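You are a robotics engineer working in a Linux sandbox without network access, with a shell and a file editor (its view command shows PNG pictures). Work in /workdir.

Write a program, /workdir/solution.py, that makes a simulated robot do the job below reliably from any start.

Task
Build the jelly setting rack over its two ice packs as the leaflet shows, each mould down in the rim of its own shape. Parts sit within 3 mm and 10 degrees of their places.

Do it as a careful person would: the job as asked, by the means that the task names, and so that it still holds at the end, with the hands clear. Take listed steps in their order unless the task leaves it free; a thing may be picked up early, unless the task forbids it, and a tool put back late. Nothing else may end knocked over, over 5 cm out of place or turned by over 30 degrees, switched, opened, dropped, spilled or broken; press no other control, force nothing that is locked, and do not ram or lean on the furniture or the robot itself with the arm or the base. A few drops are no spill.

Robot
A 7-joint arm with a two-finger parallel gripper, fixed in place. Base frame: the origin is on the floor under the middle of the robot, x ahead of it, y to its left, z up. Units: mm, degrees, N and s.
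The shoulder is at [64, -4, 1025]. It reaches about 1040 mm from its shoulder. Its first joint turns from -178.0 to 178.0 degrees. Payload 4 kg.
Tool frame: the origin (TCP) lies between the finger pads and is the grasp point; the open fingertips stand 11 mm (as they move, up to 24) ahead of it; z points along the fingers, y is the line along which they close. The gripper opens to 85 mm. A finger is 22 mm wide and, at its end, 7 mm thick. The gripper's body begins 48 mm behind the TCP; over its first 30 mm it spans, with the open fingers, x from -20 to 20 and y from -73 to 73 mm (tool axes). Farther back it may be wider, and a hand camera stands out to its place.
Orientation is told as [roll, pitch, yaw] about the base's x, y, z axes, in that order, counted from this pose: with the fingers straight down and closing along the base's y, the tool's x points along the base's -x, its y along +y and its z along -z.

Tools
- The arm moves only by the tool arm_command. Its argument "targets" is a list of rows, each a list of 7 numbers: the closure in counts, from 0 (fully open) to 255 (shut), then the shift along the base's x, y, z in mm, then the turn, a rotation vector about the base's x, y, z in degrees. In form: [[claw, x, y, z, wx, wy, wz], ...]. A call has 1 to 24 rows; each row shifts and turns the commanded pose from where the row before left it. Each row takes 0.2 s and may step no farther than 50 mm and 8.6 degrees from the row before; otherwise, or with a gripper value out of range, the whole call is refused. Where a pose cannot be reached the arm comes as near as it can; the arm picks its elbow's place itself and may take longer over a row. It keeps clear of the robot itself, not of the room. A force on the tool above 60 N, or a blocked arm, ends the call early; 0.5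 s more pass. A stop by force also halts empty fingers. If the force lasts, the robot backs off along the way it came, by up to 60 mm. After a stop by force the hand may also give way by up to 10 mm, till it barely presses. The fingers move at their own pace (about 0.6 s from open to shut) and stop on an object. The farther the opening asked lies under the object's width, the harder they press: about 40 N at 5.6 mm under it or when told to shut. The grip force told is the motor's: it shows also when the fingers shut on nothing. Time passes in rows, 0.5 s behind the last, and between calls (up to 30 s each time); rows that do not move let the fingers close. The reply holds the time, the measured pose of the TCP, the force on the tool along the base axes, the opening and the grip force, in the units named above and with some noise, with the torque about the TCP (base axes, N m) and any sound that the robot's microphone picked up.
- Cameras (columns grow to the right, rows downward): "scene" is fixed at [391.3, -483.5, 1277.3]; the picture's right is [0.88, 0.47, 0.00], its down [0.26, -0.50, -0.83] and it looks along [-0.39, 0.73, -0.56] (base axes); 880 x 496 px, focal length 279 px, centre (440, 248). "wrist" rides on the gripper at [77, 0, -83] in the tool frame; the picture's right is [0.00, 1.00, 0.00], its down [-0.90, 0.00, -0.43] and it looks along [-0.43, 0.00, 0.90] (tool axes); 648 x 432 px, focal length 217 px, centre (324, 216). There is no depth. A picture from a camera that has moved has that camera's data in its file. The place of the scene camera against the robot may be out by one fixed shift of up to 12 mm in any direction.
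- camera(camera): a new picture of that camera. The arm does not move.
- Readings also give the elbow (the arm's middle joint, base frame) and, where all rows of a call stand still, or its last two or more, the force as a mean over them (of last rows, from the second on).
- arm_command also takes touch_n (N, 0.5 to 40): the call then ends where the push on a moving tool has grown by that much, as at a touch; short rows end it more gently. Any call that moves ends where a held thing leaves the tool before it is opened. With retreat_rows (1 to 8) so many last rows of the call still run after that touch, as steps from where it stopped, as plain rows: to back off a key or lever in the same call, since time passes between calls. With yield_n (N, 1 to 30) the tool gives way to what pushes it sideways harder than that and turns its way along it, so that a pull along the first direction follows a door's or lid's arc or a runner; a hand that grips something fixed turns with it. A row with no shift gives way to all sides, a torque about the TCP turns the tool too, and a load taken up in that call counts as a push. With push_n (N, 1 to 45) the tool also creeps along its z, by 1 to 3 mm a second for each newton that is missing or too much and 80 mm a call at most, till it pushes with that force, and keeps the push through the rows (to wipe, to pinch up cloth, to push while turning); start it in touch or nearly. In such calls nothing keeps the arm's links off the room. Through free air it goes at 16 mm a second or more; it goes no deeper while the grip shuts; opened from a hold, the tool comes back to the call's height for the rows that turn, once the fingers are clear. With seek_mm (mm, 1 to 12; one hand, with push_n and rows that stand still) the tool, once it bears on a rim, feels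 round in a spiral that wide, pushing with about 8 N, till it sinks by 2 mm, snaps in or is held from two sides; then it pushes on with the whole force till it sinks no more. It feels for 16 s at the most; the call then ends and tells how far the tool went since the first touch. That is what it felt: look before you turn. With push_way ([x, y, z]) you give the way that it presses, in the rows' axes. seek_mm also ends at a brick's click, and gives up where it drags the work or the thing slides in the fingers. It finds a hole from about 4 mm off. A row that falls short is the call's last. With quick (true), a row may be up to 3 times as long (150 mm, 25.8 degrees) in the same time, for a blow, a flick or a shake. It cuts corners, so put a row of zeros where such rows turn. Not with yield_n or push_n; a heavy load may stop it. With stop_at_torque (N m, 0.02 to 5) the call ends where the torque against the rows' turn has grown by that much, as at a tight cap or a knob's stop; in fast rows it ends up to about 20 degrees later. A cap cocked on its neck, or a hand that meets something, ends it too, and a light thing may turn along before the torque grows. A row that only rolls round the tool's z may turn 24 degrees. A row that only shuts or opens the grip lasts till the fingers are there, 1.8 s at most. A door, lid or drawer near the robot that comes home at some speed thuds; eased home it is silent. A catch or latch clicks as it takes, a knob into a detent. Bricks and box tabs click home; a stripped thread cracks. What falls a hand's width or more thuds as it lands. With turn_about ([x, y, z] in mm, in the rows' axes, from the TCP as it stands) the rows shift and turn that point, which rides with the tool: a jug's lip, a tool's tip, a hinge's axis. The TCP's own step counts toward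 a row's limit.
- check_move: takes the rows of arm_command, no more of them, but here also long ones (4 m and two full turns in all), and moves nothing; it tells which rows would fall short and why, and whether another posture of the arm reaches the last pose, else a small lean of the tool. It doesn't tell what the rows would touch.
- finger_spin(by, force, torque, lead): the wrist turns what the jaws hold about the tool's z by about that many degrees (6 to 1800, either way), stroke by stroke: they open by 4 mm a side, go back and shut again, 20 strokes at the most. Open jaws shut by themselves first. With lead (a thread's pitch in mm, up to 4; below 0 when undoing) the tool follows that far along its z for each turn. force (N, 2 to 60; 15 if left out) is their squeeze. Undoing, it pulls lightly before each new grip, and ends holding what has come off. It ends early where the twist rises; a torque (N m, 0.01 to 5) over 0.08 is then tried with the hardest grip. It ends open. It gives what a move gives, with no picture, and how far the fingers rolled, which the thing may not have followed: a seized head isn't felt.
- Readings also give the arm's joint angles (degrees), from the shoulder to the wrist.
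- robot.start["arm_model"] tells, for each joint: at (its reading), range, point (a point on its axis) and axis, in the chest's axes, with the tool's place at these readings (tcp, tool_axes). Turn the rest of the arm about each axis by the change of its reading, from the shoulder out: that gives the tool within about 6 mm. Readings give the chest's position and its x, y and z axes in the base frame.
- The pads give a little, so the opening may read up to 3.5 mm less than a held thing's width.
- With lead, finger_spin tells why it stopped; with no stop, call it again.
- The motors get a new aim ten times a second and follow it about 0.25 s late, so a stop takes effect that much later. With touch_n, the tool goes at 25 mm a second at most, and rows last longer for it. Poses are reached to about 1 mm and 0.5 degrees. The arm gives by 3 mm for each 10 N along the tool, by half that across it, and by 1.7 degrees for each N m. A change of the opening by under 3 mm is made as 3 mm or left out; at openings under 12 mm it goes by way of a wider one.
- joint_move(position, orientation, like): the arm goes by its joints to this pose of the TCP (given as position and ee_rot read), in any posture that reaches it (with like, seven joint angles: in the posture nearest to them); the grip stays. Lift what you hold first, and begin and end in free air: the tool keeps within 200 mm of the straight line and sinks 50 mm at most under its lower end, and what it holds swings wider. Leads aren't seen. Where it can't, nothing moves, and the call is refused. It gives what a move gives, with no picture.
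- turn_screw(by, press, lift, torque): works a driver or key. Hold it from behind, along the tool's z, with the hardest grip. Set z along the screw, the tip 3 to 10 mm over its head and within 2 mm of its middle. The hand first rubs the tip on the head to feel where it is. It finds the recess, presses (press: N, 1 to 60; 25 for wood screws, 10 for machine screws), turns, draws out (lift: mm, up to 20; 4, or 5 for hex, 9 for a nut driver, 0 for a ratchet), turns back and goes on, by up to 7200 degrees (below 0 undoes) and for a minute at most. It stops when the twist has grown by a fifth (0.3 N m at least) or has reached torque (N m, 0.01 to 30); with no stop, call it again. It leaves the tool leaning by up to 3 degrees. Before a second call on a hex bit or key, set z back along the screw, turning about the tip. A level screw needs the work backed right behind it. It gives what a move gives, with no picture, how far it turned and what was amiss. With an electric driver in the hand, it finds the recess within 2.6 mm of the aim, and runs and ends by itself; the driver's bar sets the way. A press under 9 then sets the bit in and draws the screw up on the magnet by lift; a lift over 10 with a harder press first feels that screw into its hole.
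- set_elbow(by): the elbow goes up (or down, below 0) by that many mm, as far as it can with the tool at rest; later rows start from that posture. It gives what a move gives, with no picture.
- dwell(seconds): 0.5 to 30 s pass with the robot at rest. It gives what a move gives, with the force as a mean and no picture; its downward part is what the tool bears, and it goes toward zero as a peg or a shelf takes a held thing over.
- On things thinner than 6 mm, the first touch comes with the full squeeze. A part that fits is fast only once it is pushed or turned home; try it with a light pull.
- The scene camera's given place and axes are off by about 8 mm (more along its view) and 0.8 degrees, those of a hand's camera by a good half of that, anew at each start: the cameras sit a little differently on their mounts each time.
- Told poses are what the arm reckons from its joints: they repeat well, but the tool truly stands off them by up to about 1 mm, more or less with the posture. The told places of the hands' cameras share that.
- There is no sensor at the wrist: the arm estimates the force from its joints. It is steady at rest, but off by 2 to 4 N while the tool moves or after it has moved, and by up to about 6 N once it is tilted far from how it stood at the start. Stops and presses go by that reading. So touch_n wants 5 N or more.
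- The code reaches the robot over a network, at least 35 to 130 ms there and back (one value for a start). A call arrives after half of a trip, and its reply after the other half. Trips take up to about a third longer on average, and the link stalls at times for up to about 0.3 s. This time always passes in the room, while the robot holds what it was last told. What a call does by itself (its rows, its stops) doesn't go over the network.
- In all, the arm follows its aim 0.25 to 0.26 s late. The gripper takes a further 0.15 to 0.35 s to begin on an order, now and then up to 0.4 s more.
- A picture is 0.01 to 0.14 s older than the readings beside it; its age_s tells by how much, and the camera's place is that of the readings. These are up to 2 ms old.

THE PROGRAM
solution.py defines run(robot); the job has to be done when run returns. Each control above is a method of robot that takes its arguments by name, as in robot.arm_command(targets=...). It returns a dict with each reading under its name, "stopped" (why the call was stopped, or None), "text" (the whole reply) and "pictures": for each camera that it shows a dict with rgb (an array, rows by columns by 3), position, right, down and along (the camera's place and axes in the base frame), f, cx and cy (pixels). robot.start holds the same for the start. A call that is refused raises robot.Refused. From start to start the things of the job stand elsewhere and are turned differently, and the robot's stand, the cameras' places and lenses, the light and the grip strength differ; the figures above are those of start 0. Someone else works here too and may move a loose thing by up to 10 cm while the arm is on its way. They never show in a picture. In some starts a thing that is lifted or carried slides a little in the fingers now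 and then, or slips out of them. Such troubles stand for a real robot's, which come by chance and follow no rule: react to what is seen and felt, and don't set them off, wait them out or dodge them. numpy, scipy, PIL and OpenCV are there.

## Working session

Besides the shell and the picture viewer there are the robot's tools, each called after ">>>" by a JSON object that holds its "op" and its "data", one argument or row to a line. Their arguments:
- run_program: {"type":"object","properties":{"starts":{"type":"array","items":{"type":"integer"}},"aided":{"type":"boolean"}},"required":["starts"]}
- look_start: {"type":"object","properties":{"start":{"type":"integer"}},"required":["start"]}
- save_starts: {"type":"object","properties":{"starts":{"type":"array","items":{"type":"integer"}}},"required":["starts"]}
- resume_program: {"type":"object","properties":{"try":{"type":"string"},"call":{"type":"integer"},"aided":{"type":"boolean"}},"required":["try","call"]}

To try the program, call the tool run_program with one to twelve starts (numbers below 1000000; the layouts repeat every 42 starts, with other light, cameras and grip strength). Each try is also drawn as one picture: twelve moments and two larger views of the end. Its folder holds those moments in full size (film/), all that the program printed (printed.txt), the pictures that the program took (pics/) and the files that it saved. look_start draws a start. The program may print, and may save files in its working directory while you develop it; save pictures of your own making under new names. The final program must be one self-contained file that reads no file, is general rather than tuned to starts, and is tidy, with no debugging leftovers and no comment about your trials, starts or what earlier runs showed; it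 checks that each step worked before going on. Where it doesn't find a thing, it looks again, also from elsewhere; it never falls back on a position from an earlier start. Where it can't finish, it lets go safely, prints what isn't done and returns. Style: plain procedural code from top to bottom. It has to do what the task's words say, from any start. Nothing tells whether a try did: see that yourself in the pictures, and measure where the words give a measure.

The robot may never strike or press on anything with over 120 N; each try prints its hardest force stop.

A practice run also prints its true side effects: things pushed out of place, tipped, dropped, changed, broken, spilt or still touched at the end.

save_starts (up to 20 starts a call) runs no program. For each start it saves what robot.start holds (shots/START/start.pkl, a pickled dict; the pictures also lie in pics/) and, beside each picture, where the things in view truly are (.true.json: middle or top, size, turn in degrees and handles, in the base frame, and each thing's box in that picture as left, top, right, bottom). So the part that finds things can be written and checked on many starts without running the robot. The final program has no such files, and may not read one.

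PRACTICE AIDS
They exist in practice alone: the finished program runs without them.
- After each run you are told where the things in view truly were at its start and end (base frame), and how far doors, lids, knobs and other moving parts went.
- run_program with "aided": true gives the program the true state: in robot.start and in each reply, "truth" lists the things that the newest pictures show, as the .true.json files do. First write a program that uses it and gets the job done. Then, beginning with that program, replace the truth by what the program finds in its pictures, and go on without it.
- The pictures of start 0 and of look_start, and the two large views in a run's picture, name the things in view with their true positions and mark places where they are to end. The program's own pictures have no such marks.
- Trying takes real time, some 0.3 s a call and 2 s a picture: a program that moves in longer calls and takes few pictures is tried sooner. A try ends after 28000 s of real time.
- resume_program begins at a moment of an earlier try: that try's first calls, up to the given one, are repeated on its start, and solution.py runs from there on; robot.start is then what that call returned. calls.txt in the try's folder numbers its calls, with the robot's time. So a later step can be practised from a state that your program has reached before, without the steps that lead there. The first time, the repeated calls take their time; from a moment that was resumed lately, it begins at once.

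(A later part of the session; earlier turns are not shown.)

>>> {"op": "run_program", "data": {
  "starts": [0,1,2,3,4,5,6,7],
  "aided": true
}}

```text
start 0: the program ran to its end; ended at 633 s after 315 calls; force stops 0; side effects: none; picture: runs/018_start0/film.png
truly, at the start (base frame, mm): ice pan middle [690.0, 289.0, 759.0], turned -92.0 degrees; flat ice pack middle [473.0, 370.0, 753.0], turned -85.0 degrees; flat ice pack middle [479.0, 294.0, 753.0], turned -85.0 degrees; mould deck middle [530.0, 621.0, 761.0], turned -100.0 degrees; deep heart mould middle [563.0, 13.0, 755.0], turned -83.0 degrees; deep heart mould middle [489.0, 4.0, 755.0], turned -83.0 degrees; deep star mould middle [508.0, -145.0, 755.0], turned -83.0 degrees; deep star mould middle [638.0, 22.0, 755.0], turned -83.0 degrees; deep leaf mould middle [655.0, -126.0, 755.0], turned -83.0 degrees; deep leaf mould middle [580.0, -136.0, 755.0], turned -83.0 degrees; mould deck middle [684.0, 595.0, 761.0], turned -100.0 degrees; deep square mould middle [720.0, -43.0, 755.0], turned -83.0 degrees; deep square mould middle [646.0, -52.0, 755.0], turned -83.0 degrees; deep triangle mould middle [501.0, -70.0, 755.0], turned -83.0 degrees; deep triangle mould middle [715.0, 32.0, 755.0], turned -83.0 degrees; deep hexagon mould middle [571.0, -61.0, 755.0], turned -83.0 degrees
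truly, at the end (base frame, mm): ice pan middle [690.0, 289.0, 759.0], turned -92.0 degrees; mould deck middle [690.0, 289.0, 786.0], turned -92.0 degrees; deep heart mould middle [563.0, 13.0, 755.0], turned -83.0 degrees; deep heart mould middle [489.0, 4.0, 755.0], turned -83.0 degrees; deep star mould middle [508.0, -145.0, 755.0], turned -83.0 degrees; deep star mould middle [638.0, 22.0, 755.0], turned -83.0 degrees; deep leaf mould middle [655.0, -126.0, 755.0], turned -83.0 degrees; deep leaf mould middle [580.0, -136.0, 755.0], turned -83.0 degrees; mould deck middle [690.0, 290.0, 846.0], turned -92.0 degrees; deep square mould middle [720.0, -43.0, 755.0], turned -83.0 degrees; deep square mould middle [646.0, -52.0, 755.0], turned -83.0 degrees; deep triangle mould middle [501.0, -70.0, 755.0], turned -83.0 degrees; deep triangle mould middle [715.0, 32.0, 755.0], turned -83.0 degrees; deep hexagon mould middle [571.0, -61.0, 755.0], turned -83.0 degrees; deep hexagon mould middle [729.0, -117.0, 755.0], turned -83.0 degrees; rack leg middle [742.0, 190.0, 803.0], turned -89.0 degrees
Setback: the hand was stopped on its way.
The pack has slipped out of the fingers.
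Setback: the pack has slipped.
The pack has slipped out of the fingers.
Setback: the hand was stopped on its way.
The pack has slipped out of the fingers.
Setback: the hand was stopped on its way.
The white deck has slipped out of the fingers.
Setback: the hand was stopped on its way.
The teal deck has slipped out of the fingers.
The rack is built.

start 1: the program ran to its end; ended at 749 s after 366 calls; force stops 0; side effects: none; picture: runs/018_start1/film.png
truly, at the start (base frame, mm): ice pan middle [535.0, 265.0, 759.0], turned -88.0 degrees; flat ice pack middle [380.0, 358.0, 753.0], turned -90.0 degrees; flat ice pack middle [380.0, 282.0, 753.0], turned -90.0 degrees; mould deck middle [437.0, 617.0, 761.0], turned -95.0 degrees; deep heart mould middle [474.0, 32.0, 755.0], turned -86.0 degrees; deep heart mould middle [399.0, 26.0, 755.0], turned -86.0 degrees; deep star mould middle [410.0, -124.0, 755.0], turned -86.0 degrees; deep star mould middle [549.0, 37.0, 755.0], turned -86.0 degrees; deep leaf mould middle [558.0, -113.0, 755.0], turned -86.0 degrees; deep leaf mould middle [483.0, -118.0, 755.0], turned -86.0 degrees; mould deck middle [592.0, 604.0, 761.0], turned -95.0 degrees; deep square mould middle [628.0, -33.0, 755.0], turned -86.0 degrees; deep square mould middle [553.0, -38.0, 755.0], turned -86.0 degrees; deep triangle mould middle [408.0, -48.0, 755.0], turned -86.0 degrees; deep triangle mould middle [627.0, 43.0, 755.0], turned -86.0 degrees; deep hexagon mould middle [478.0, -43.0, 755.0], turned -86.0 degrees
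truly, at the end (base frame, mm): ice pan middle [605.0, 266.0, 759.0], turned -88.0 degrees; flat ice pack middle [500.0, 253.0, 769.0], turned -88.0 degrees; mould deck middle [605.0, 265.0, 786.0], turned -88.0 degrees; deep heart mould middle [474.0, 32.0, 755.0], turned -86.0 degrees; deep heart mould middle [399.0, 26.0, 755.0], turned -86.0 degrees; deep star mould middle [410.0, -124.0, 755.0], turned -86.0 degrees; deep star mould middle [549.0, 37.0, 755.0], turned -86.0 degrees; deep leaf mould middle [558.0, -113.0, 755.0], turned -86.0 degrees; deep leaf mould middle [483.0, -118.0, 755.0], turned -86.0 degrees; mould deck middle [604.0, 265.0, 846.0], turned -88.0 degrees; deep square mould middle [628.0, -33.0, 755.0], turned -86.0 degrees; deep square mould middle [553.0, -38.0, 755.0], turned -86.0 degrees; deep triangle mould middle [408.0, -48.0, 755.0], turned -86.0 degrees; deep triangle mould middle [627.0, 43.0, 755.0], turned -86.0 degrees; deep hexagon mould middle [478.0, -43.0, 755.0], turned -86.0 degrees; deep hexagon mould middle [633.0, -107.0, 755.0], turned -86.0 degrees
Setback: the hand was stopped on its way.
The pack has slipped out of the fingers.
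Setback: the pack has slipped.
Setback: the pack has slipped.
The pack has slipped out of the fingers.
Setback: the pack has slipped.
The pack has slipped out of the fingers.
Setback: the hand was stopped on its way.
The pack has slipped out of the fingers.
Setback: the hand was stopped on its way.
The white deck has slipped out of the fingers.
Setback: the hand was stopped on its way.
The teal deck has slipped out of the fingers.
The rack is built.

start 2: the program ran to its end; ended at 634 s after 321 calls; force stops 0; side effects: none; picture: runs/018_start2/film.png
truly, at the start (base frame, mm): ice pan middle [694.0, 302.0, 759.0], turned 90.0 degrees; flat ice pack middle [468.0, 419.0, 753.0], turned -86.0 degrees; flat ice pack middle [473.0, 343.0, 753.0], turned -86.0 degrees; mould deck middle [496.0, 652.0, 761.0], turned -92.0 degrees; deep heart mould middle [579.0, 78.0, 755.0], turned -92.0 degrees; deep heart mould middle [504.0, 80.0, 755.0], turned -92.0 degrees; deep star mould middle [501.0, -70.0, 755.0], turned -92.0 degrees; deep star mould middle [655.0, 76.0, 755.0], turned -92.0 degrees; deep leaf mould middle [649.0, -74.0, 755.0], turned -92.0 degrees; deep leaf mould middle [574.0, -72.0, 755.0], turned -92.0 degrees; mould deck middle [652.0, 647.0, 761.0], turned -92.0 degrees; deep square mould middle [726.0, -1.0, 755.0], turned -92.0 degrees; deep square mould middle [651.0, 1.0, 755.0], turned -92.0 degrees; deep triangle mould middle [506.0, 5.0, 755.0], turned -92.0 degrees; deep triangle mould middle [732.0, 74.0, 755.0], turned -92.0 degrees; deep hexagon mould middle [576.0, 3.0, 755.0], turned -92.0 degrees
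truly, at the end (base frame, mm): ice pan middle [694.0, 302.0, 759.0], turned 90.0 degrees; mould deck middle [694.0, 301.0, 786.0], turned -90.0 degrees; deep heart mould middle [579.0, 78.0, 755.0], turned -92.0 degrees; deep heart mould middle [504.0, 80.0, 755.0], turned -92.0 degrees; deep star mould middle [501.0, -70.0, 755.0], turned -92.0 degrees; deep star mould middle [655.0, 76.0, 755.0], turned -92.0 degrees; deep leaf mould middle [649.0, -74.0, 755.0], turned -92.0 degrees; deep leaf mould middle [574.0, -72.0, 755.0], turned -92.0 degrees; mould deck middle [695.0, 302.0, 846.0], turned -90.0 degrees; deep square mould middle [651.0, 1.0, 755.0], turned -92.0 degrees; deep triangle mould middle [506.0, 5.0, 755.0], turned -92.0 degrees; deep hexagon mould middle [576.0, 3.0, 755.0], turned -92.0 degrees; deep hexagon mould middle [724.0, -76.0, 755.0], turned -92.0 degrees; rack leg middle [640.0, 203.0, 803.0], turned -86.0 degrees; rack leg middle [639.0, 399.0, 803.0], turned -86.0 degrees; ice tray middle [473.0, 331.0, 748.0], turned -86.0 degrees
Setback: the hand was stopped on its way.
The pack has slipped out of the fingers.
Setback: the hand was stopped on its way.
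The pack has slipped out of the fingers.
Setback: the hand was stopped on its way.
The white deck has slipped out of the fingers.
Setback: the hand was stopped on its way.
The teal deck has slipped out of the fingers.
The rack is built.

start 3: the program ran to its end; ended at 569 s after 304 calls; force stops 0; side effects: none; picture: runs/018_start3/film.png
truly, at the start (base frame, mm): ice pan middle [671.0, 285.0, 759.0], turned -99.0 degrees; flat ice pack middle [493.0, 363.0, 753.0], turned -91.0 degrees; flat ice pack middle [491.0, 287.0, 753.0], turned -91.0 degrees; mould deck middle [526.0, 580.0, 761.0], turned -93.0 degrees; deep heart mould middle [566.0, 12.0, 755.0], turned -84.0 degrees; deep heart mould middle [492.0, 4.0, 755.0], turned -84.0 degrees; deep star mould middle [509.0, -145.0, 755.0], turned -84.0 degrees; deep star mould middle [641.0, 20.0, 755.0], turned -84.0 degrees; deep leaf mould middle [656.0, -129.0, 755.0], turned -84.0 degrees; deep leaf mould middle [582.0, -137.0, 755.0], turned -84.0 degrees; mould deck middle [681.0, 572.0, 761.0], turned -93.0 degrees; deep square mould middle [722.0, -46.0, 755.0], turned -84.0 degrees; deep square mould middle [648.0, -54.0, 755.0], turned -84.0 degrees; deep triangle mould middle [503.0, -70.0, 755.0], turned -84.0 degrees; deep triangle mould middle [718.0, 29.0, 755.0], turned -84.0 degrees; deep hexagon mould middle [573.0, -62.0, 755.0], turned -84.0 degrees
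truly, at the end (base frame, mm): ice pan middle [671.0, 285.0, 759.0], turned -99.0 degrees; mould deck middle [670.0, 285.0, 786.0], turned -99.0 degrees; deep heart mould middle [566.0, 12.0, 755.0], turned -84.0 degrees; deep heart mould middle [492.0, 4.0, 755.0], turned -84.0 degrees; deep star mould middle [509.0, -145.0, 755.0], turned -84.0 degrees; deep star mould middle [641.0, 20.0, 755.0], turned -84.0 degrees; deep leaf mould middle [656.0, -129.0, 755.0], turned -84.0 degrees; deep leaf mould middle [582.0, -137.0, 755.0], turned -84.0 degrees; mould deck middle [671.0, 285.0, 846.0], turned -98.0 degrees; deep square mould middle [722.0, -46.0, 755.0], turned -84.0 degrees; deep square mould middle [648.0, -54.0, 755.0], turned -84.0 degrees; deep triangle mould middle [503.0, -70.0, 755.0], turned -84.0 degrees; deep triangle mould middle [718.0, 29.0, 755.0], turned -84.0 degrees; deep hexagon mould middle [573.0, -62.0, 755.0], turned -84.0 degrees; deep hexagon mould middle [731.0, -120.0, 755.0], turned -84.0 degrees; rack leg middle [601.0, 197.0, 803.0], turned -100.0 degrees
Setback: the hand was stopped on its way.
The pack has slipped out of the fingers.
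Setback: the pack has slipped.
The pack has slipped out of the fingers.
Setback: the hand was stopped on its way.
The pack has slipped out of the fingers.
Setback: the hand was stopped on its way.
The white deck has slipped out of the fingers.
The rack is built.

start 4: the program ran to its end; ended at 1402 s after 666 calls; force stops 0; side effects: none; picture: runs/018_start4/film.png
truly, at the start (base frame, mm): ice pan middle [668.0, 314.0, 759.0], turned -103.0 degrees; flat ice pack middle [490.0, 414.0, 753.0], turned -94.0 degrees; flat ice pack middle [486.0, 338.0, 753.0], turned -94.0 degrees; mould deck middle [525.0, 646.0, 761.0], turned -85.0 degrees; deep heart mould middle [579.0, 84.0, 755.0], turned -94.0 degrees; deep heart mould middle [505.0, 90.0, 755.0], turned -94.0 degrees; deep star mould middle [493.0, -60.0, 755.0], turned -94.0 degrees; deep star mould middle [654.0, 78.0, 755.0], turned -94.0 degrees; deep leaf mould middle [641.0, -71.0, 755.0], turned -94.0 degrees; deep leaf mould middle [566.0, -65.0, 755.0], turned -94.0 degrees; mould deck middle [680.0, 660.0, 761.0], turned -85.0 degrees; deep square mould middle [722.0, -2.0, 755.0], turned -94.0 degrees; deep square mould middle [647.0, 4.0, 755.0], turned -94.0 degrees; deep triangle mould middle [502.0, 15.0, 755.0], turned -94.0 degrees; deep triangle mould middle [732.0, 73.0, 755.0], turned -94.0 degrees; deep hexagon mould middle [572.0, 10.0, 755.0], turned -94.0 degrees
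truly, at the end (base frame, mm): ice pan middle [668.0, 314.0, 759.0], turned -103.0 degrees; mould deck middle [667.0, 313.0, 786.0], turned -103.0 degrees; deep heart mould middle [579.0, 84.0, 755.0], turned -94.0 degrees; deep heart mould middle [505.0, 90.0, 755.0], turned -94.0 degrees; deep star mould middle [493.0, -60.0, 755.0], turned -94.0 degrees; deep star mould middle [654.0, 78.0, 755.0], turned -94.0 degrees; deep leaf mould middle [641.0, -71.0, 755.0], turned -94.0 degrees; deep leaf mould middle [566.0, -65.0, 755.0], turned -94.0 degrees; mould deck middle [667.0, 313.0, 846.0], turned -102.0 degrees; deep square mould middle [722.0, -2.0, 755.0], turned -94.0 degrees; deep square mould middle [647.0, 4.0, 755.0], turned -94.0 degrees; deep triangle mould middle [502.0, 15.0, 755.0], turned -94.0 degrees; deep triangle mould middle [732.0, 73.0, 755.0], turned -94.0 degrees; deep hexagon mould middle [572.0, 10.0, 755.0], turned -94.0 degrees; deep hexagon mould middle [716.0, -77.0, 755.0], turned -94.0 degrees; rack leg middle [592.0, 229.0, 803.0], turned -106.0 degrees
Setback: the hand was stopped on its way.
The pack has slipped out of the fingers.
Setback: the pack does not come to rest.
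Setback: the pack does not come to rest.
Setback: the hand was stopped on its way.
The pack has slipped out of the fingers.
Setback: the hand was stopped on its way.
The white deck has slipped out of the fingers.
Setback: the hand was stopped on its way.
The teal deck has slipped out of the fingers.
The rack is built.

start 5: the program ran to its end; ended at 536 s after 297 calls; force stops 0; side effects: none; picture: runs/018_start5/film.png
truly, at the start (base frame, mm): ice pan middle [686.0, 295.0, 759.0], turned -92.0 degrees; flat ice pack middle [500.0, 366.0, 753.0], turned -89.0 degrees; flat ice pack middle [501.0, 290.0, 753.0], turned -89.0 degrees; mould deck middle [528.0, 584.0, 761.0], turned -88.0 degrees; deep heart mould middle [576.0, 41.0, 755.0], turned -95.0 degrees; deep heart mould middle [502.0, 47.0, 755.0], turned -95.0 degrees; deep star mould middle [489.0, -103.0, 755.0], turned -95.0 degrees; deep star mould middle [651.0, 34.0, 755.0], turned -95.0 degrees; deep leaf mould middle [637.0, -115.0, 755.0], turned -95.0 degrees; deep leaf mould middle [562.0, -109.0, 755.0], turned -95.0 degrees; mould deck middle [684.0, 590.0, 761.0], turned -88.0 degrees; deep square mould middle [718.0, -47.0, 755.0], turned -95.0 degrees; deep square mould middle [643.0, -40.0, 755.0], turned -95.0 degrees; deep triangle mould middle [498.0, -28.0, 755.0], turned -95.0 degrees; deep triangle mould middle [729.0, 28.0, 755.0], turned -95.0 degrees; deep hexagon mould middle [569.0, -34.0, 755.0], turned -95.0 degrees
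truly, at the end (base frame, mm): ice pan middle [686.0, 295.0, 759.0], turned -92.0 degrees; mould deck middle [686.0, 295.0, 786.0], turned -91.0 degrees; deep heart mould middle [576.0, 41.0, 755.0], turned -95.0 degrees; deep heart mould middle [502.0, 47.0, 755.0], turned -95.0 degrees; deep star mould middle [489.0, -103.0, 755.0], turned -95.0 degrees; deep star mould middle [651.0, 34.0, 755.0], turned -95.0 degrees; deep leaf mould middle [637.0, -115.0, 755.0], turned -95.0 degrees; deep leaf mould middle [562.0, -109.0, 755.0], turned -95.0 degrees; mould deck middle [686.0, 295.0, 846.0], turned -91.0 degrees; deep square mould middle [718.0, -47.0, 755.0], turned -95.0 degrees; deep square mould middle [643.0, -40.0, 755.0], turned -95.0 degrees; deep triangle mould middle [498.0, -28.0, 755.0], turned -95.0 degrees; deep triangle mould middle [729.0, 28.0, 755.0], turned -95.0 degrees; deep hexagon mould middle [569.0, -34.0, 755.0], turned -95.0 degrees; deep hexagon mould middle [712.0, -121.0, 755.0], turned -95.0 degrees; rack leg middle [743.0, 391.0, 803.0], turned -90.0 degrees
Setback: the hand was stopped on its way.
The pack has slipped out of the fingers.
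Setback: the hand was stopped on its way.
The pack has slipped out of the fingers.
Setback: the hand was stopped on its way.
The teal deck has slipped out of the fingers.
The rack is built.

start 6: the program ran to its end; ended at 659 s after 332 calls; force stops 0; side effects: none; picture: runs/018_start6/film.png
truly, at the start (base frame, mm): ice pan middle [632.0, 273.0, 759.0], turned -84.0 degrees; flat ice pack middle [454.0, 364.0, 753.0], turned -93.0 degrees; flat ice pack middle [449.0, 288.0, 753.0], turned -93.0 degrees; mould deck middle [441.0, 605.0, 761.0], turned -91.0 degrees; deep heart mould middle [527.0, 40.0, 755.0], turned -93.0 degrees; deep heart mould middle [452.0, 44.0, 755.0], turned -93.0 degrees; deep star mould middle [445.0, -106.0, 755.0], turned -93.0 degrees; deep star mould middle [602.0, 36.0, 755.0], turned -93.0 degrees; deep leaf mould middle [593.0, -114.0, 755.0], turned -93.0 degrees; deep leaf mould middle [518.0, -110.0, 755.0], turned -93.0 degrees; mould deck middle [597.0, 603.0, 761.0], turned -91.0 degrees; deep square mould middle [672.0, -42.0, 755.0], turned -93.0 degrees; deep square mould middle [597.0, -39.0, 755.0], turned -93.0 degrees; deep triangle mould middle [451.0, -31.0, 755.0], turned -93.0 degrees; deep triangle mould middle [680.0, 32.0, 755.0], turned -93.0 degrees; deep hexagon mould middle [522.0, -35.0, 755.0], turned -93.0 degrees
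truly, at the end (base frame, mm): ice pan middle [632.0, 273.0, 759.0], turned -84.0 degrees; mould deck middle [633.0, 274.0, 786.0], turned -84.0 degrees; deep heart mould middle [527.0, 40.0, 755.0], turned -93.0 degrees; deep heart mould middle [452.0, 44.0, 755.0], turned -93.0 degrees; deep star mould middle [445.0, -106.0, 755.0], turned -93.0 degrees; deep star mould middle [602.0, 36.0, 755.0], turned -93.0 degrees; deep leaf mould middle [593.0, -114.0, 755.0], turned -93.0 degrees; deep leaf mould middle [518.0, -110.0, 755.0], turned -93.0 degrees; mould deck middle [633.0, 274.0, 846.0], turned -84.0 degrees; deep square mould middle [672.0, -42.0, 755.0], turned -93.0 degrees; deep square mould middle [597.0, -39.0, 755.0], turned -93.0 degrees; deep triangle mould middle [451.0, -31.0, 755.0], turned -93.0 degrees; deep triangle mould middle [680.0, 32.0, 755.0], turned -93.0 degrees; deep hexagon mould middle [522.0, -35.0, 755.0], turned -93.0 degrees; deep hexagon mould middle [668.0, -117.0, 755.0], turned -93.0 degrees; rack leg middle [569.0, 366.0, 803.0], turned -87.0 degrees
Setback: the hand was stopped on its way.
The pack has slipped out of the fingers.
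Setback: the hand was stopped on its way.
The pack has slipped out of the fingers.
Setback: the hand was stopped on its way.
The white deck has slipped out of the fingers.
Setback: the hand was stopped on its way.
The teal deck has slipped out of the fingers.
Setback: the teal deck has slipped.
The teal deck has slipped out of the fingers.
The rack is built.

start 7: the program ran to its end; ended at 1008 s after 450 calls; force stops 0; side effects: none; picture: runs/018_start7/film.png
truly, at the start (base frame, mm): ice pan middle [701.0, 218.0, 759.0], turned -86.0 degrees; flat ice pack middle [530.0, 308.0, 753.0], turned -90.0 degrees; flat ice pack middle [530.0, 232.0, 753.0], turned -90.0 degrees; mould deck middle [571.0, 518.0, 761.0], turned -87.0 degrees; deep heart mould middle [624.0, -37.0, 755.0], turned -88.0 degrees; deep heart mould middle [549.0, -40.0, 755.0], turned -88.0 degrees; deep star mould middle [556.0, -190.0, 755.0], turned -88.0 degrees; deep star mould middle [699.0, -34.0, 755.0], turned -88.0 degrees; deep leaf mould middle [704.0, -184.0, 755.0], turned -88.0 degrees; deep leaf mould middle [629.0, -187.0, 755.0], turned -88.0 degrees; mould deck middle [727.0, 527.0, 761.0], turned -87.0 degrees; deep square mould middle [776.0, -106.0, 755.0], turned -88.0 degrees; deep square mould middle [701.0, -109.0, 755.0], turned -88.0 degrees; deep triangle mould middle [555.0, -115.0, 755.0], turned -88.0 degrees; deep triangle mould middle [777.0, -31.0, 755.0], turned -88.0 degrees; deep hexagon mould middle [626.0, -112.0, 755.0], turned -88.0 degrees
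truly, at the end (base frame, mm): ice pan middle [701.0, 218.0, 759.0], turned -85.0 degrees; mould deck middle [700.0, 218.0, 789.0], turned -85.0 degrees; deep heart mould middle [624.0, -37.0, 755.0], turned -88.0 degrees; deep heart mould middle [549.0, -40.0, 755.0], turned -88.0 degrees; deep star mould middle [556.0, -190.0, 755.0], turned -88.0 degrees; deep star mould middle [699.0, -34.0, 755.0], turned -88.0 degrees; deep leaf mould middle [704.0, -184.0, 755.0], turned -88.0 degrees; deep leaf mould middle [629.0, -187.0, 755.0], turned -88.0 degrees; mould deck middle [727.0, 527.0, 761.0], turned -87.0 degrees; deep square mould middle [776.0, -106.0, 755.0], turned -88.0 degrees; deep square mould middle [701.0, -109.0, 755.0], turned -88.0 degrees; deep triangle mould middle [555.0, -115.0, 755.0], turned -88.0 degrees; deep triangle mould middle [777.0, -31.0, 755.0], turned -88.0 degrees; deep hexagon mould middle [626.0, -112.0, 755.0], turned -88.0 degrees; deep hexagon mould middle [779.0, -181.0, 755.0], turned -88.0 degrees; rack leg middle [510.0, 160.0, 778.0], turned -90.0 degrees
Setback: the hand was stopped on its way.
The pack has slipped out of the fingers.
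Setback: the hand was stopped on its way.
The pack has slipped out of the fingers.
Setback: the pack can't be found.
Setback: the pack can't be found.
Setback: the pack can't be found.
Setback: the hand was stopped on its way.
The white deck has slipped out of the fingers.
Setback: the white deck does not go down into its place.
Setback: the white deck does not sit in its place.
Setback: the white deck does not go down into its place.
Not done: the white deck could not be put in its place. Not in place: white deck, teal deck, heart, heart, star, star, leaf, leaf, square, square, triangle, triangle, hexagon, hexagon, post, post, post, post.
```

```bash
cd /workdir; ls; cat build.sh; wc -l src/*; cat src/1_parts.py
```

```text
build.sh
cal0.py
cal6.pkl
cal_all.pkl
cfg.py
dev_tail.py
ed.py
geo.py
held.pkl
inject.py
inject2.py
inject3.py
lg.sh
lib0.py
m0.py
m1.py
m2.py
m3.py
mkheld.py
mont.py
off.py
outl.pkl
pics
runs
shapes.pkl
shots
show.py
slides.py
solution.py
src
src_v2
src_v3
src_v4
start0
stock.pkl
stock_0.pkl
stock_1.pkl
stock_10.pkl
stock_12.pkl
stock_14.pkl
stock_16.pkl
stock_18.pkl
stock_2.pkl
stock_3.pkl
stock_5.pkl
stock_7.pkl
stock_9.pkl
t1.py
t10.py
t2.py
t3.py
t4.py
t5.py
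t6.py
t7.py
t8.py
t9.py
theld.py
tops.pkl
view
x_survey.py
#!/bin/bash
# build.sh [dev|final] [extra files]
cd /workdir
if [ "$1" = final ]; then cat src/[0-9]_*.py | grep -v '#DBG$' > solution.py; else shift; cat src/[0-9]_*.py "$@" dev_tail.py > solution.py; fi
python3 -c "import ast;ast.parse(open('solution.py').read())" && wc -l solution.py
  307 src/1_parts.py
  395 src/2_vision.py
  164 src/3_motion.py
   81 src/4_plan.py
  369 src/5_steps.py
 1316 total
"""Builds the jelly setting rack in its ice pan.

The order is the leaflet's: two ice packs, the white deck, its six moulds, four posts, the teal
deck, its six moulds. Every part is found, followed in the hand and checked in its place by
fitting its edges to pictures of the wrist camera. Lengths are in mm, angles in degrees. A pose is
a 4 x 4 matrix; a part's origin is the middle of its underside.
"""
from colorsys import hsv_to_rgb
from itertools import product

import cv2
import numpy as np
from scipy.interpolate import CubicSpline
from scipy.ndimage import maximum_filter1d
from scipy.optimize import least_squares
from scipy.spatial.transform import Rotation

# ---------------------------------------------------------------- the kit

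# The middle line of each mould's lip: its symmetry, and its radii over half of one sector.
LIPS = {
    "heart": (1, [11.9, 12.2, 13.3, 15.2, 16.9, 18.4, 19.6, 20.7, 21.5, 22.0, 22.4, 22.5, 22.3, 21.8, 21.0, 20.1,
                  19.1, 18.1, 17.1, 16.4, 15.8, 15.3, 15.1, 14.9, 15.0, 15.2, 15.7, 16.4, 17.4, 18.2, 18.5]),
    "star": (5, [23.0, 22.7, 21.9, 20.4, 18.9, 17.6, 16.6, 15.9, 15.6]),
    "leaf": (2, [27.3, 26.9, 25.4, 23.7, 22.3, 21.0, 20.0, 19.1, 18.3, 17.6, 17.0, 16.5, 16.1, 15.8, 15.5, 15.3,
                 15.2, 15.1, 15.1]),
    "square": (4, [17.9, 18.0, 18.2, 18.7, 19.4, 20.3, 21.5, 22.7, 23.1]),
    "triangle": (3, [22.9, 22.6, 21.7, 19.9, 18.4, 17.2, 16.3, 15.5, 15.0, 14.6, 14.3, 14.1, 14.1]),
    "hexagon": (6, [20.8, 20.6, 20.0, 19.4, 19.1, 18.9, 18.8]),
}
# The rims of a deck as (shape, x, y, turn); each has a twin half a turn round the deck's middle.
RIMS = {
    "white deck": [("star", 0, 37.2, 90), ("leaf", 58, 37, 30), ("heart", -58, 38.3, 90)],
    "teal deck": [("triangle", 0, 37.1, 90), ("hexagon", 58, 37, 90), ("square", -58, 37, 0)],
}
SMALL, LARGE = [*LIPS, "post"], [*RIMS, "pan"]
SOCKETS = [(98, 55), (-98, 55), (98, -55), (-98, -55)]
POCKETS = [(42, 0), (-42, 0)]
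TRAY_FLOOR, PAN_FLOOR, LEDGE, PLATE, SOCKET, RIM, MOULD, POST, PEG = 3, 5, 28, 3, 10, 8, 24, 50, 8
COUNT = {"pan": 1, "white deck": 1, "teal deck": 1, "pack": 2, **{shape: 2 for shape in LIPS}, "post": 4}
KINDS = [*COUNT, "lying post"]
FOLD = {**{kind: 2 for kind in KINDS}, **{shape: fold for shape, (fold, _) in LIPS.items()}, "post": 12}
HUE = {"heart": 330, "star": 48, "leaf": 130, "square": 212, "triangle": 272, "hexagon": 24,
       "pack": 208, "teal deck": 172}
GREY = np.array([1, 1, 1]) / 3
TONE = {"pack": np.array([-0.7, 0, 0.7]), "teal deck": np.array([-0.7, 0.7, 0])}
# Over a part's underside: the height of the grip, and the least height of the fingertips.
HOLD = {"pack": (15, 9), "post": (40, 24), "lying post": (9, 1.5),
        **{deck: (25, 13) for deck in RIMS}, **{shape: (22, 10.5) for shape in LIPS}}
# The directions in which the jaws may close on a part, each with its drawback.
JAWS = {"pack": {0: 0}, "post": {0: 0}, "lying post": {90: 0}, "white deck": {90: 0}, "teal deck": {90: 0},
        "square": {0: 0}, "hexagon": {30: 0}, "triangle": {0: 0}, "star": {0: 0},
        "heart": {0: 0, 90: 0.6, 135: 0.4, -135: 0.4}, "leaf": {90: 0, 78: 2.5, 102: 2.5, 0: 4}}
# A post's own frame in that of a lying post.
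LYING = np.array([[0, 0, 1, -POST / 2], [0, 1, 0, 0], [-1, 0, 0, 9], [0, 0, 0, 1]])

# ---------------------------------------------------------------- the robot

SHOULDER = np.array([60, 0, 1024.7])
WRIST_TO_TCP, ARM_REACH, ARM_FOLDED = 309.5, 731, 285
CAMERA_IN_TOOL, CAMERA_SLANT = np.array([77, 0, -83]), 25.5
OPEN = 85
COUNTER_GUESS, WORKPLACE = 740, ([320, -330], [850, 800])
# The places of the camera over the counter for a survey: x, y, heading, lean.
SURVEY = [(480, -150, -70, 8), (640, -110, 0, 25), (470, 80, 75, 12), (630, 170, -35, 20),
          (470, 320, 115, 5), (620, 400, 15, 28), (470, 590, -20, 10), (640, 620, 60, 25)]
PLAIN, CONVINCING, FAINT = 0.6, 0.45, 0.3
# How far a part may be off, along and about three axes, as it stands or as it hangs in the jaws.
STANDING, LOOSE = np.array([5, 5, 0.3, 0.1, 0.1, 8]), np.array([5, 5, 4, 10, 10, 8])
FIRM, SLID = np.array([0.7, 1, 0.3, 0.3, 0.5, 1]), np.array([2, 1, 2, 1, 2, 2])
HOVER, HEADROOM, ATTEMPTS = 40, 16, 8
# Offsets, along and across the jaws, for further tries to set a part that does not go down.
NUDGES = [(0, 0), (0, 0), (2.5, 0), (-2.5, 0), (0, 2), (0, -2)]

state = {}


class Setback(Exception):
    """A step did not go as it should; the text tells how."""


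# ---------------------------------------------------------------- poses and outlines

def pose(x=0, y=0, z=0, yaw=0):
    return frame([x, y, z], Rotation.from_euler("z", yaw, degrees=True).as_matrix())


def frame(position, axes):
    result = np.eye(4)
    result[:3, :3], result[:3, 3] = axes, position
    return result


def tool_pose(position, heading, lean, roll=0):
    """The camera's side faces `heading`; with a positive lean the fingers point that way too."""
    return frame(position, Rotation.from_euler("ZYX", [heading, -lean, 180 + roll], degrees=True).as_matrix())


def tool_angles(tool):
    heading, pitch, roll = Rotation.from_matrix(tool[:3, :3]).as_euler("ZYX", degrees=True)
    return np.array([heading, -pitch, wrap(roll - 180)])


def apply(where, points):
    return np.asarray(points) @ where[:3, :3].T + where[:3, 3]


def raised(where, height):
    return pose(z=height) @ where


def wrap(angle, period=360):
    return (angle + period / 2) % period - period / 2


def yaw_of(where):
    return np.degrees(np.arctan2(where[1, 0], where[0, 0]))


def tilt_of(where):
    return np.degrees(np.arccos(np.clip(where[2, 2], -1, 1)))


def turn_between(a, b):
    """The rotation vector, in the base's axes, that takes pose a to pose b."""
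    return Rotation.from_matrix(b[:3, :3] @ a[:3, :3].T).as_rotvec(degrees=True)


def apart(a, b):
    return np.linalg.norm(a[:2, 3] - b[:2, 3])


def unit(vectors):
    return vectors / np.maximum(np.linalg.norm(vectors, axis=-1, keepdims=True), 1e-9)


def circle(radius, count=24, at=(0, 0)):
    """Outlines are pairs of points and outward normals in the plane."""
    angles = np.arange(count) * 2 * np.pi / count
    normals = np.c_[np.cos(angles), np.sin(angles)]
    return normals * radius + at, normals


def rectangle(half_x, half_y, corner, spacing=4, at=(0, 0)):
    """The four straight sides, without the corners."""
    points, normals = [], []
    for sign in (1, -1):
        for x in np.linspace(corner - half_x, half_x - corner, max(2, int(2 * (half_x - corner) / spacing))):
            points.append([x, sign * half_y])
            normals.append([0, sign])
        for y in np.linspace(corner - half_y, half_y - corner, max(2, int(2 * (half_y - corner) / spacing))):
            points.append([sign * half_x, y])
            normals.append([sign, 0])
    return np.array(points) + at, np.array(normals, float)


def lip(shape, offset, count=60, at=(0, 0), turn=0):
    fold, radii = LIPS[shape]
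    radii = np.r_[radii, radii[-2::-1]]
    radius = CubicSpline(np.linspace(0, 2 * np.pi / fold, len(radii)), radii, bc_type="periodic")
    angles = np.arange(count) * 2 * np.pi / count
    out = np.c_[np.cos(angles), np.sin(angles)]
    normals = unit(out * radius(angles)[:, None] - out[:, ::-1] * [-1, 1] * radius(angles, 1)[:, None])
    spin = pose(yaw=turn)[:2, :2]
    return (out * radius(angles)[:, None] + offset * normals) @ spin.T + at, normals @ spin.T


def rims_of(deck):
    return [(shape, side * x, side * y, turn + 90 - 90 * side) for shape, x, y, turn in RIMS[deck] for side in (1, -1)]


def at_height(points, height):
    return np.c_[points, np.full(len(points), height)]


# ---------------------------------------------------------------- what the parts look like

def edge(outline, height, tone=None, facing=(-2, 2), line=False, tint=(0, 0, 0)):
    """Edge points. Across them `tone` falls outward, or is high on a thin line; with no tone, any
    change of colour counts in which `tint` does not rise. They show within a range of `facing`:
    -1 is toward the camera, 1 away from it."""
    points, normals = outline
    count = len(points)
    return {"points": at_height(points, height), "normals": at_height(normals, 0),
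            "tone": np.tile(np.zeros(3) if tone is None else tone, (count, 1)), "tint": np.tile(tint, (count, 1)),
            "facing": np.tile(facing, (count, 1)), "line": np.full(count, line)}


def tint_of(kind):
    colour = np.array(hsv_to_rgb(HUE[kind] / 360, 1, 1))
    return unit(colour - colour.mean())


def edges_of(kind):
    tone, near, far = TONE.get(kind, GREY), (-2, 0), (0, 2)
    if kind in LIPS:
        parts = [edge(lip(kind, -1), MOULD, -GREY), edge(lip(kind, 1), MOULD, None, (-0.15, 2), tint=tint_of(kind)),
                 edge(lip(kind, -1), 2, None, (-2, -0.15), tint=tint_of(kind))]
    elif kind == "pack":
        parts = [edge(rectangle(25, 37.5, 5, 2.5), 16.7, tone, far), edge(rectangle(25, 37.5, 5, 2.5), 3.7, tone, near)]
        parts += [edge(rectangle(15.7, 2.6, 1.5, 4, (0, y)), 20, -GREY) for y in (-18.7, 0, 18.7)]
    elif kind == "post":
        parts = [edge(circle(9.1, 40), POST, GREY), edge(circle(9, 40), 0, None, (-2, -0.06)),
                 edge(circle(2.2, 10), POST + PEG, GREY), edge(circle(3.8, 16), POST, None, (-2, 0.1))]
    elif kind == "lying post":
        parts = [edge(rectangle(25, 9.2, 1, 2), 9, GREY), edge(rectangle(33, 3.2, 0, 2), 9, GREY)]
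        ends = [(abs(parts[0]["points"][:, 1]) > 4.5), abs(parts[1]["points"][:, 0]) > 26]
        parts = [{key: values[keep] for key, values in part.items()} for part, keep in zip(parts, ends)]
    elif kind == "pan":
        parts = [edge(rectangle(116, 73.5, 20), 38, GREY, line=True), edge(rectangle(114.9, 72.4, 20), 38, -GREY)]
        parts += [edge(rectangle(8.6, 59.8, 2, 3, (x, 0)), LEDGE, GREY) for x in (99, -99)]
    else:
        parts = [edge(rectangle(110, 67.5, 24), PLATE, tone, far), edge(rectangle(110, 67.5, 24), 1, tone, near)]
        parts += [edge(circle(11, 20, at), SOCKET, GREY) for at in SOCKETS]
        parts += [edge(circle(4.5, 14, at), SOCKET - 1, -GREY) for at in SOCKETS]
        parts += [edge(lip(shape, 2.8, 30, (x, y), turn), PLATE + RIM, GREY, line=True)
                  for shape, x, y, turn in rims_of(kind)]
    return {key: np.concatenate([part[key] for part in parts]) for key in parts[0]}


def solids_of(kind):
    """A part as upright prisms: (outline points, underside, top)."""
    if kind in LIPS:
        return [(lip(kind, 1)[0], 0, MOULD)]
    if kind == "pack":
        return [(rectangle(25, 37.5, 0)[0], 0, 20)]
    if kind == "post":
        return [(circle(9)[0], 0, POST), (circle(4, 8)[0], -PEG, POST + PEG)]
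    if kind == "lying post":
        return [(rectangle(25, 9, 0)[0], 0, 16), (rectangle(33, 4, 0)[0], 5, 13)]
    if kind == "pan":
        return [(rectangle(117, 74.5, 0)[0], 0, 38)] + \
               [(rectangle(9, 60, 0, at=(x, 0))[0], 0, LEDGE) for x in (99, -99)]
    return [(rectangle(110, 67.5, 0)[0], 0, PLATE), (rectangle(28, 4, 0, 2)[0], 0, 36)] + \
           [(circle(11, at=at)[0], 0, SOCKET) for at in SOCKETS] + \
           [(lip(shape, 3.5, 40, (x, y), turn)[0], 0, PLATE + RIM) for shape, x, y, turn in rims_of(kind)]


def skin_of(kind):
    """Points on the walls of a part."""
    return np.vstack([at_height(points, z) for points, low, top in solids_of(kind)
                      for z in np.linspace(low, top, int((top - low) / 5) + 2)])


EDGES = {kind: edges_of(kind) for kind in KINDS}
SOLIDS = {kind: solids_of(kind) for kind in KINDS}
SKIN = {kind: skin_of(kind) for kind in KINDS}
BULK = {kind: np.array([[[*outline.min(0), low], [*outline.max(0), top]] for outline, low, top in SOLIDS[kind][:2]])
        for kind in KINDS}
for _deck in RIMS:
    BULK[_deck][0, 1, 2] = 7
BULK["pan"] = np.array([[[-117, y - 1, 0], [117, y + 1, 38]] for y in (73.5, -73.5)] +
                       [[[x - 1, -74.5, 0], [x + 1, 74.5, 38]] for x in (116, -116)])


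def grip_depth(kind):
    """How far the fingers reach down over a part's top."""
    return BULK[kind][:, 1, 2].max() - HOLD[kind][1]


def fingertip(opening):
    """How far the fingertips stand ahead of the TCP."""
    return np.sqrt(57.15 ** 2 - (opening / 2 - 5.3) ** 2) - 32.9


def hand_boxes(opening):
    """The hand as boxes (low corner, high corner) in the tool frame; the camera's comes last."""
    half, tip = opening / 2, fingertip(opening)
    boxes = []
    for low, high in (([-11, half, tip - 16], [11, half + 7.5, tip]),
                      ([-11, half, tip - 38], [11, half + 13, tip - 16]),
                      ([-19, half, -48], [19, half + 26, tip - 38])):
        boxes += [(low, high), ([low[0], -high[1], low[2]], [high[0], -low[1], high[2]])]
    boxes += [([-20, -73, -78], [20, 73, -48]), ([-42, -48, -200], [42, 48, -75]), ([40, -46, -115], [100, 46, -68])]
    return np.array(boxes, float)



# ---------------------------------------------------------------- where the parts are

def base_of(thing, tool=None):
    """A thing's pose is kept relative to what it is "on": nothing, another thing, or the hand."""
    if thing["on"] == "hand":
        return state["tool"] if tool is None else tool
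    return np.eye(4) if thing["on"] is None else pose_of(thing["on"])


def pose_of(thing, tool=None):
    return base_of(thing, tool) @ thing["pose"]


def set_pose(thing, where):
    thing["pose"] = np.linalg.inv(base_of(thing)) @ where


def hand_over(thing, carrier):
    where = pose_of(thing)
    thing["on"] = carrier
    set_pose(thing, where)


def things_of(kind):
    return [thing for thing in state["things"] if thing["kind"] == kind]


def held():
    return next((thing for thing in state["things"] if thing["on"] == "hand"), None)
```

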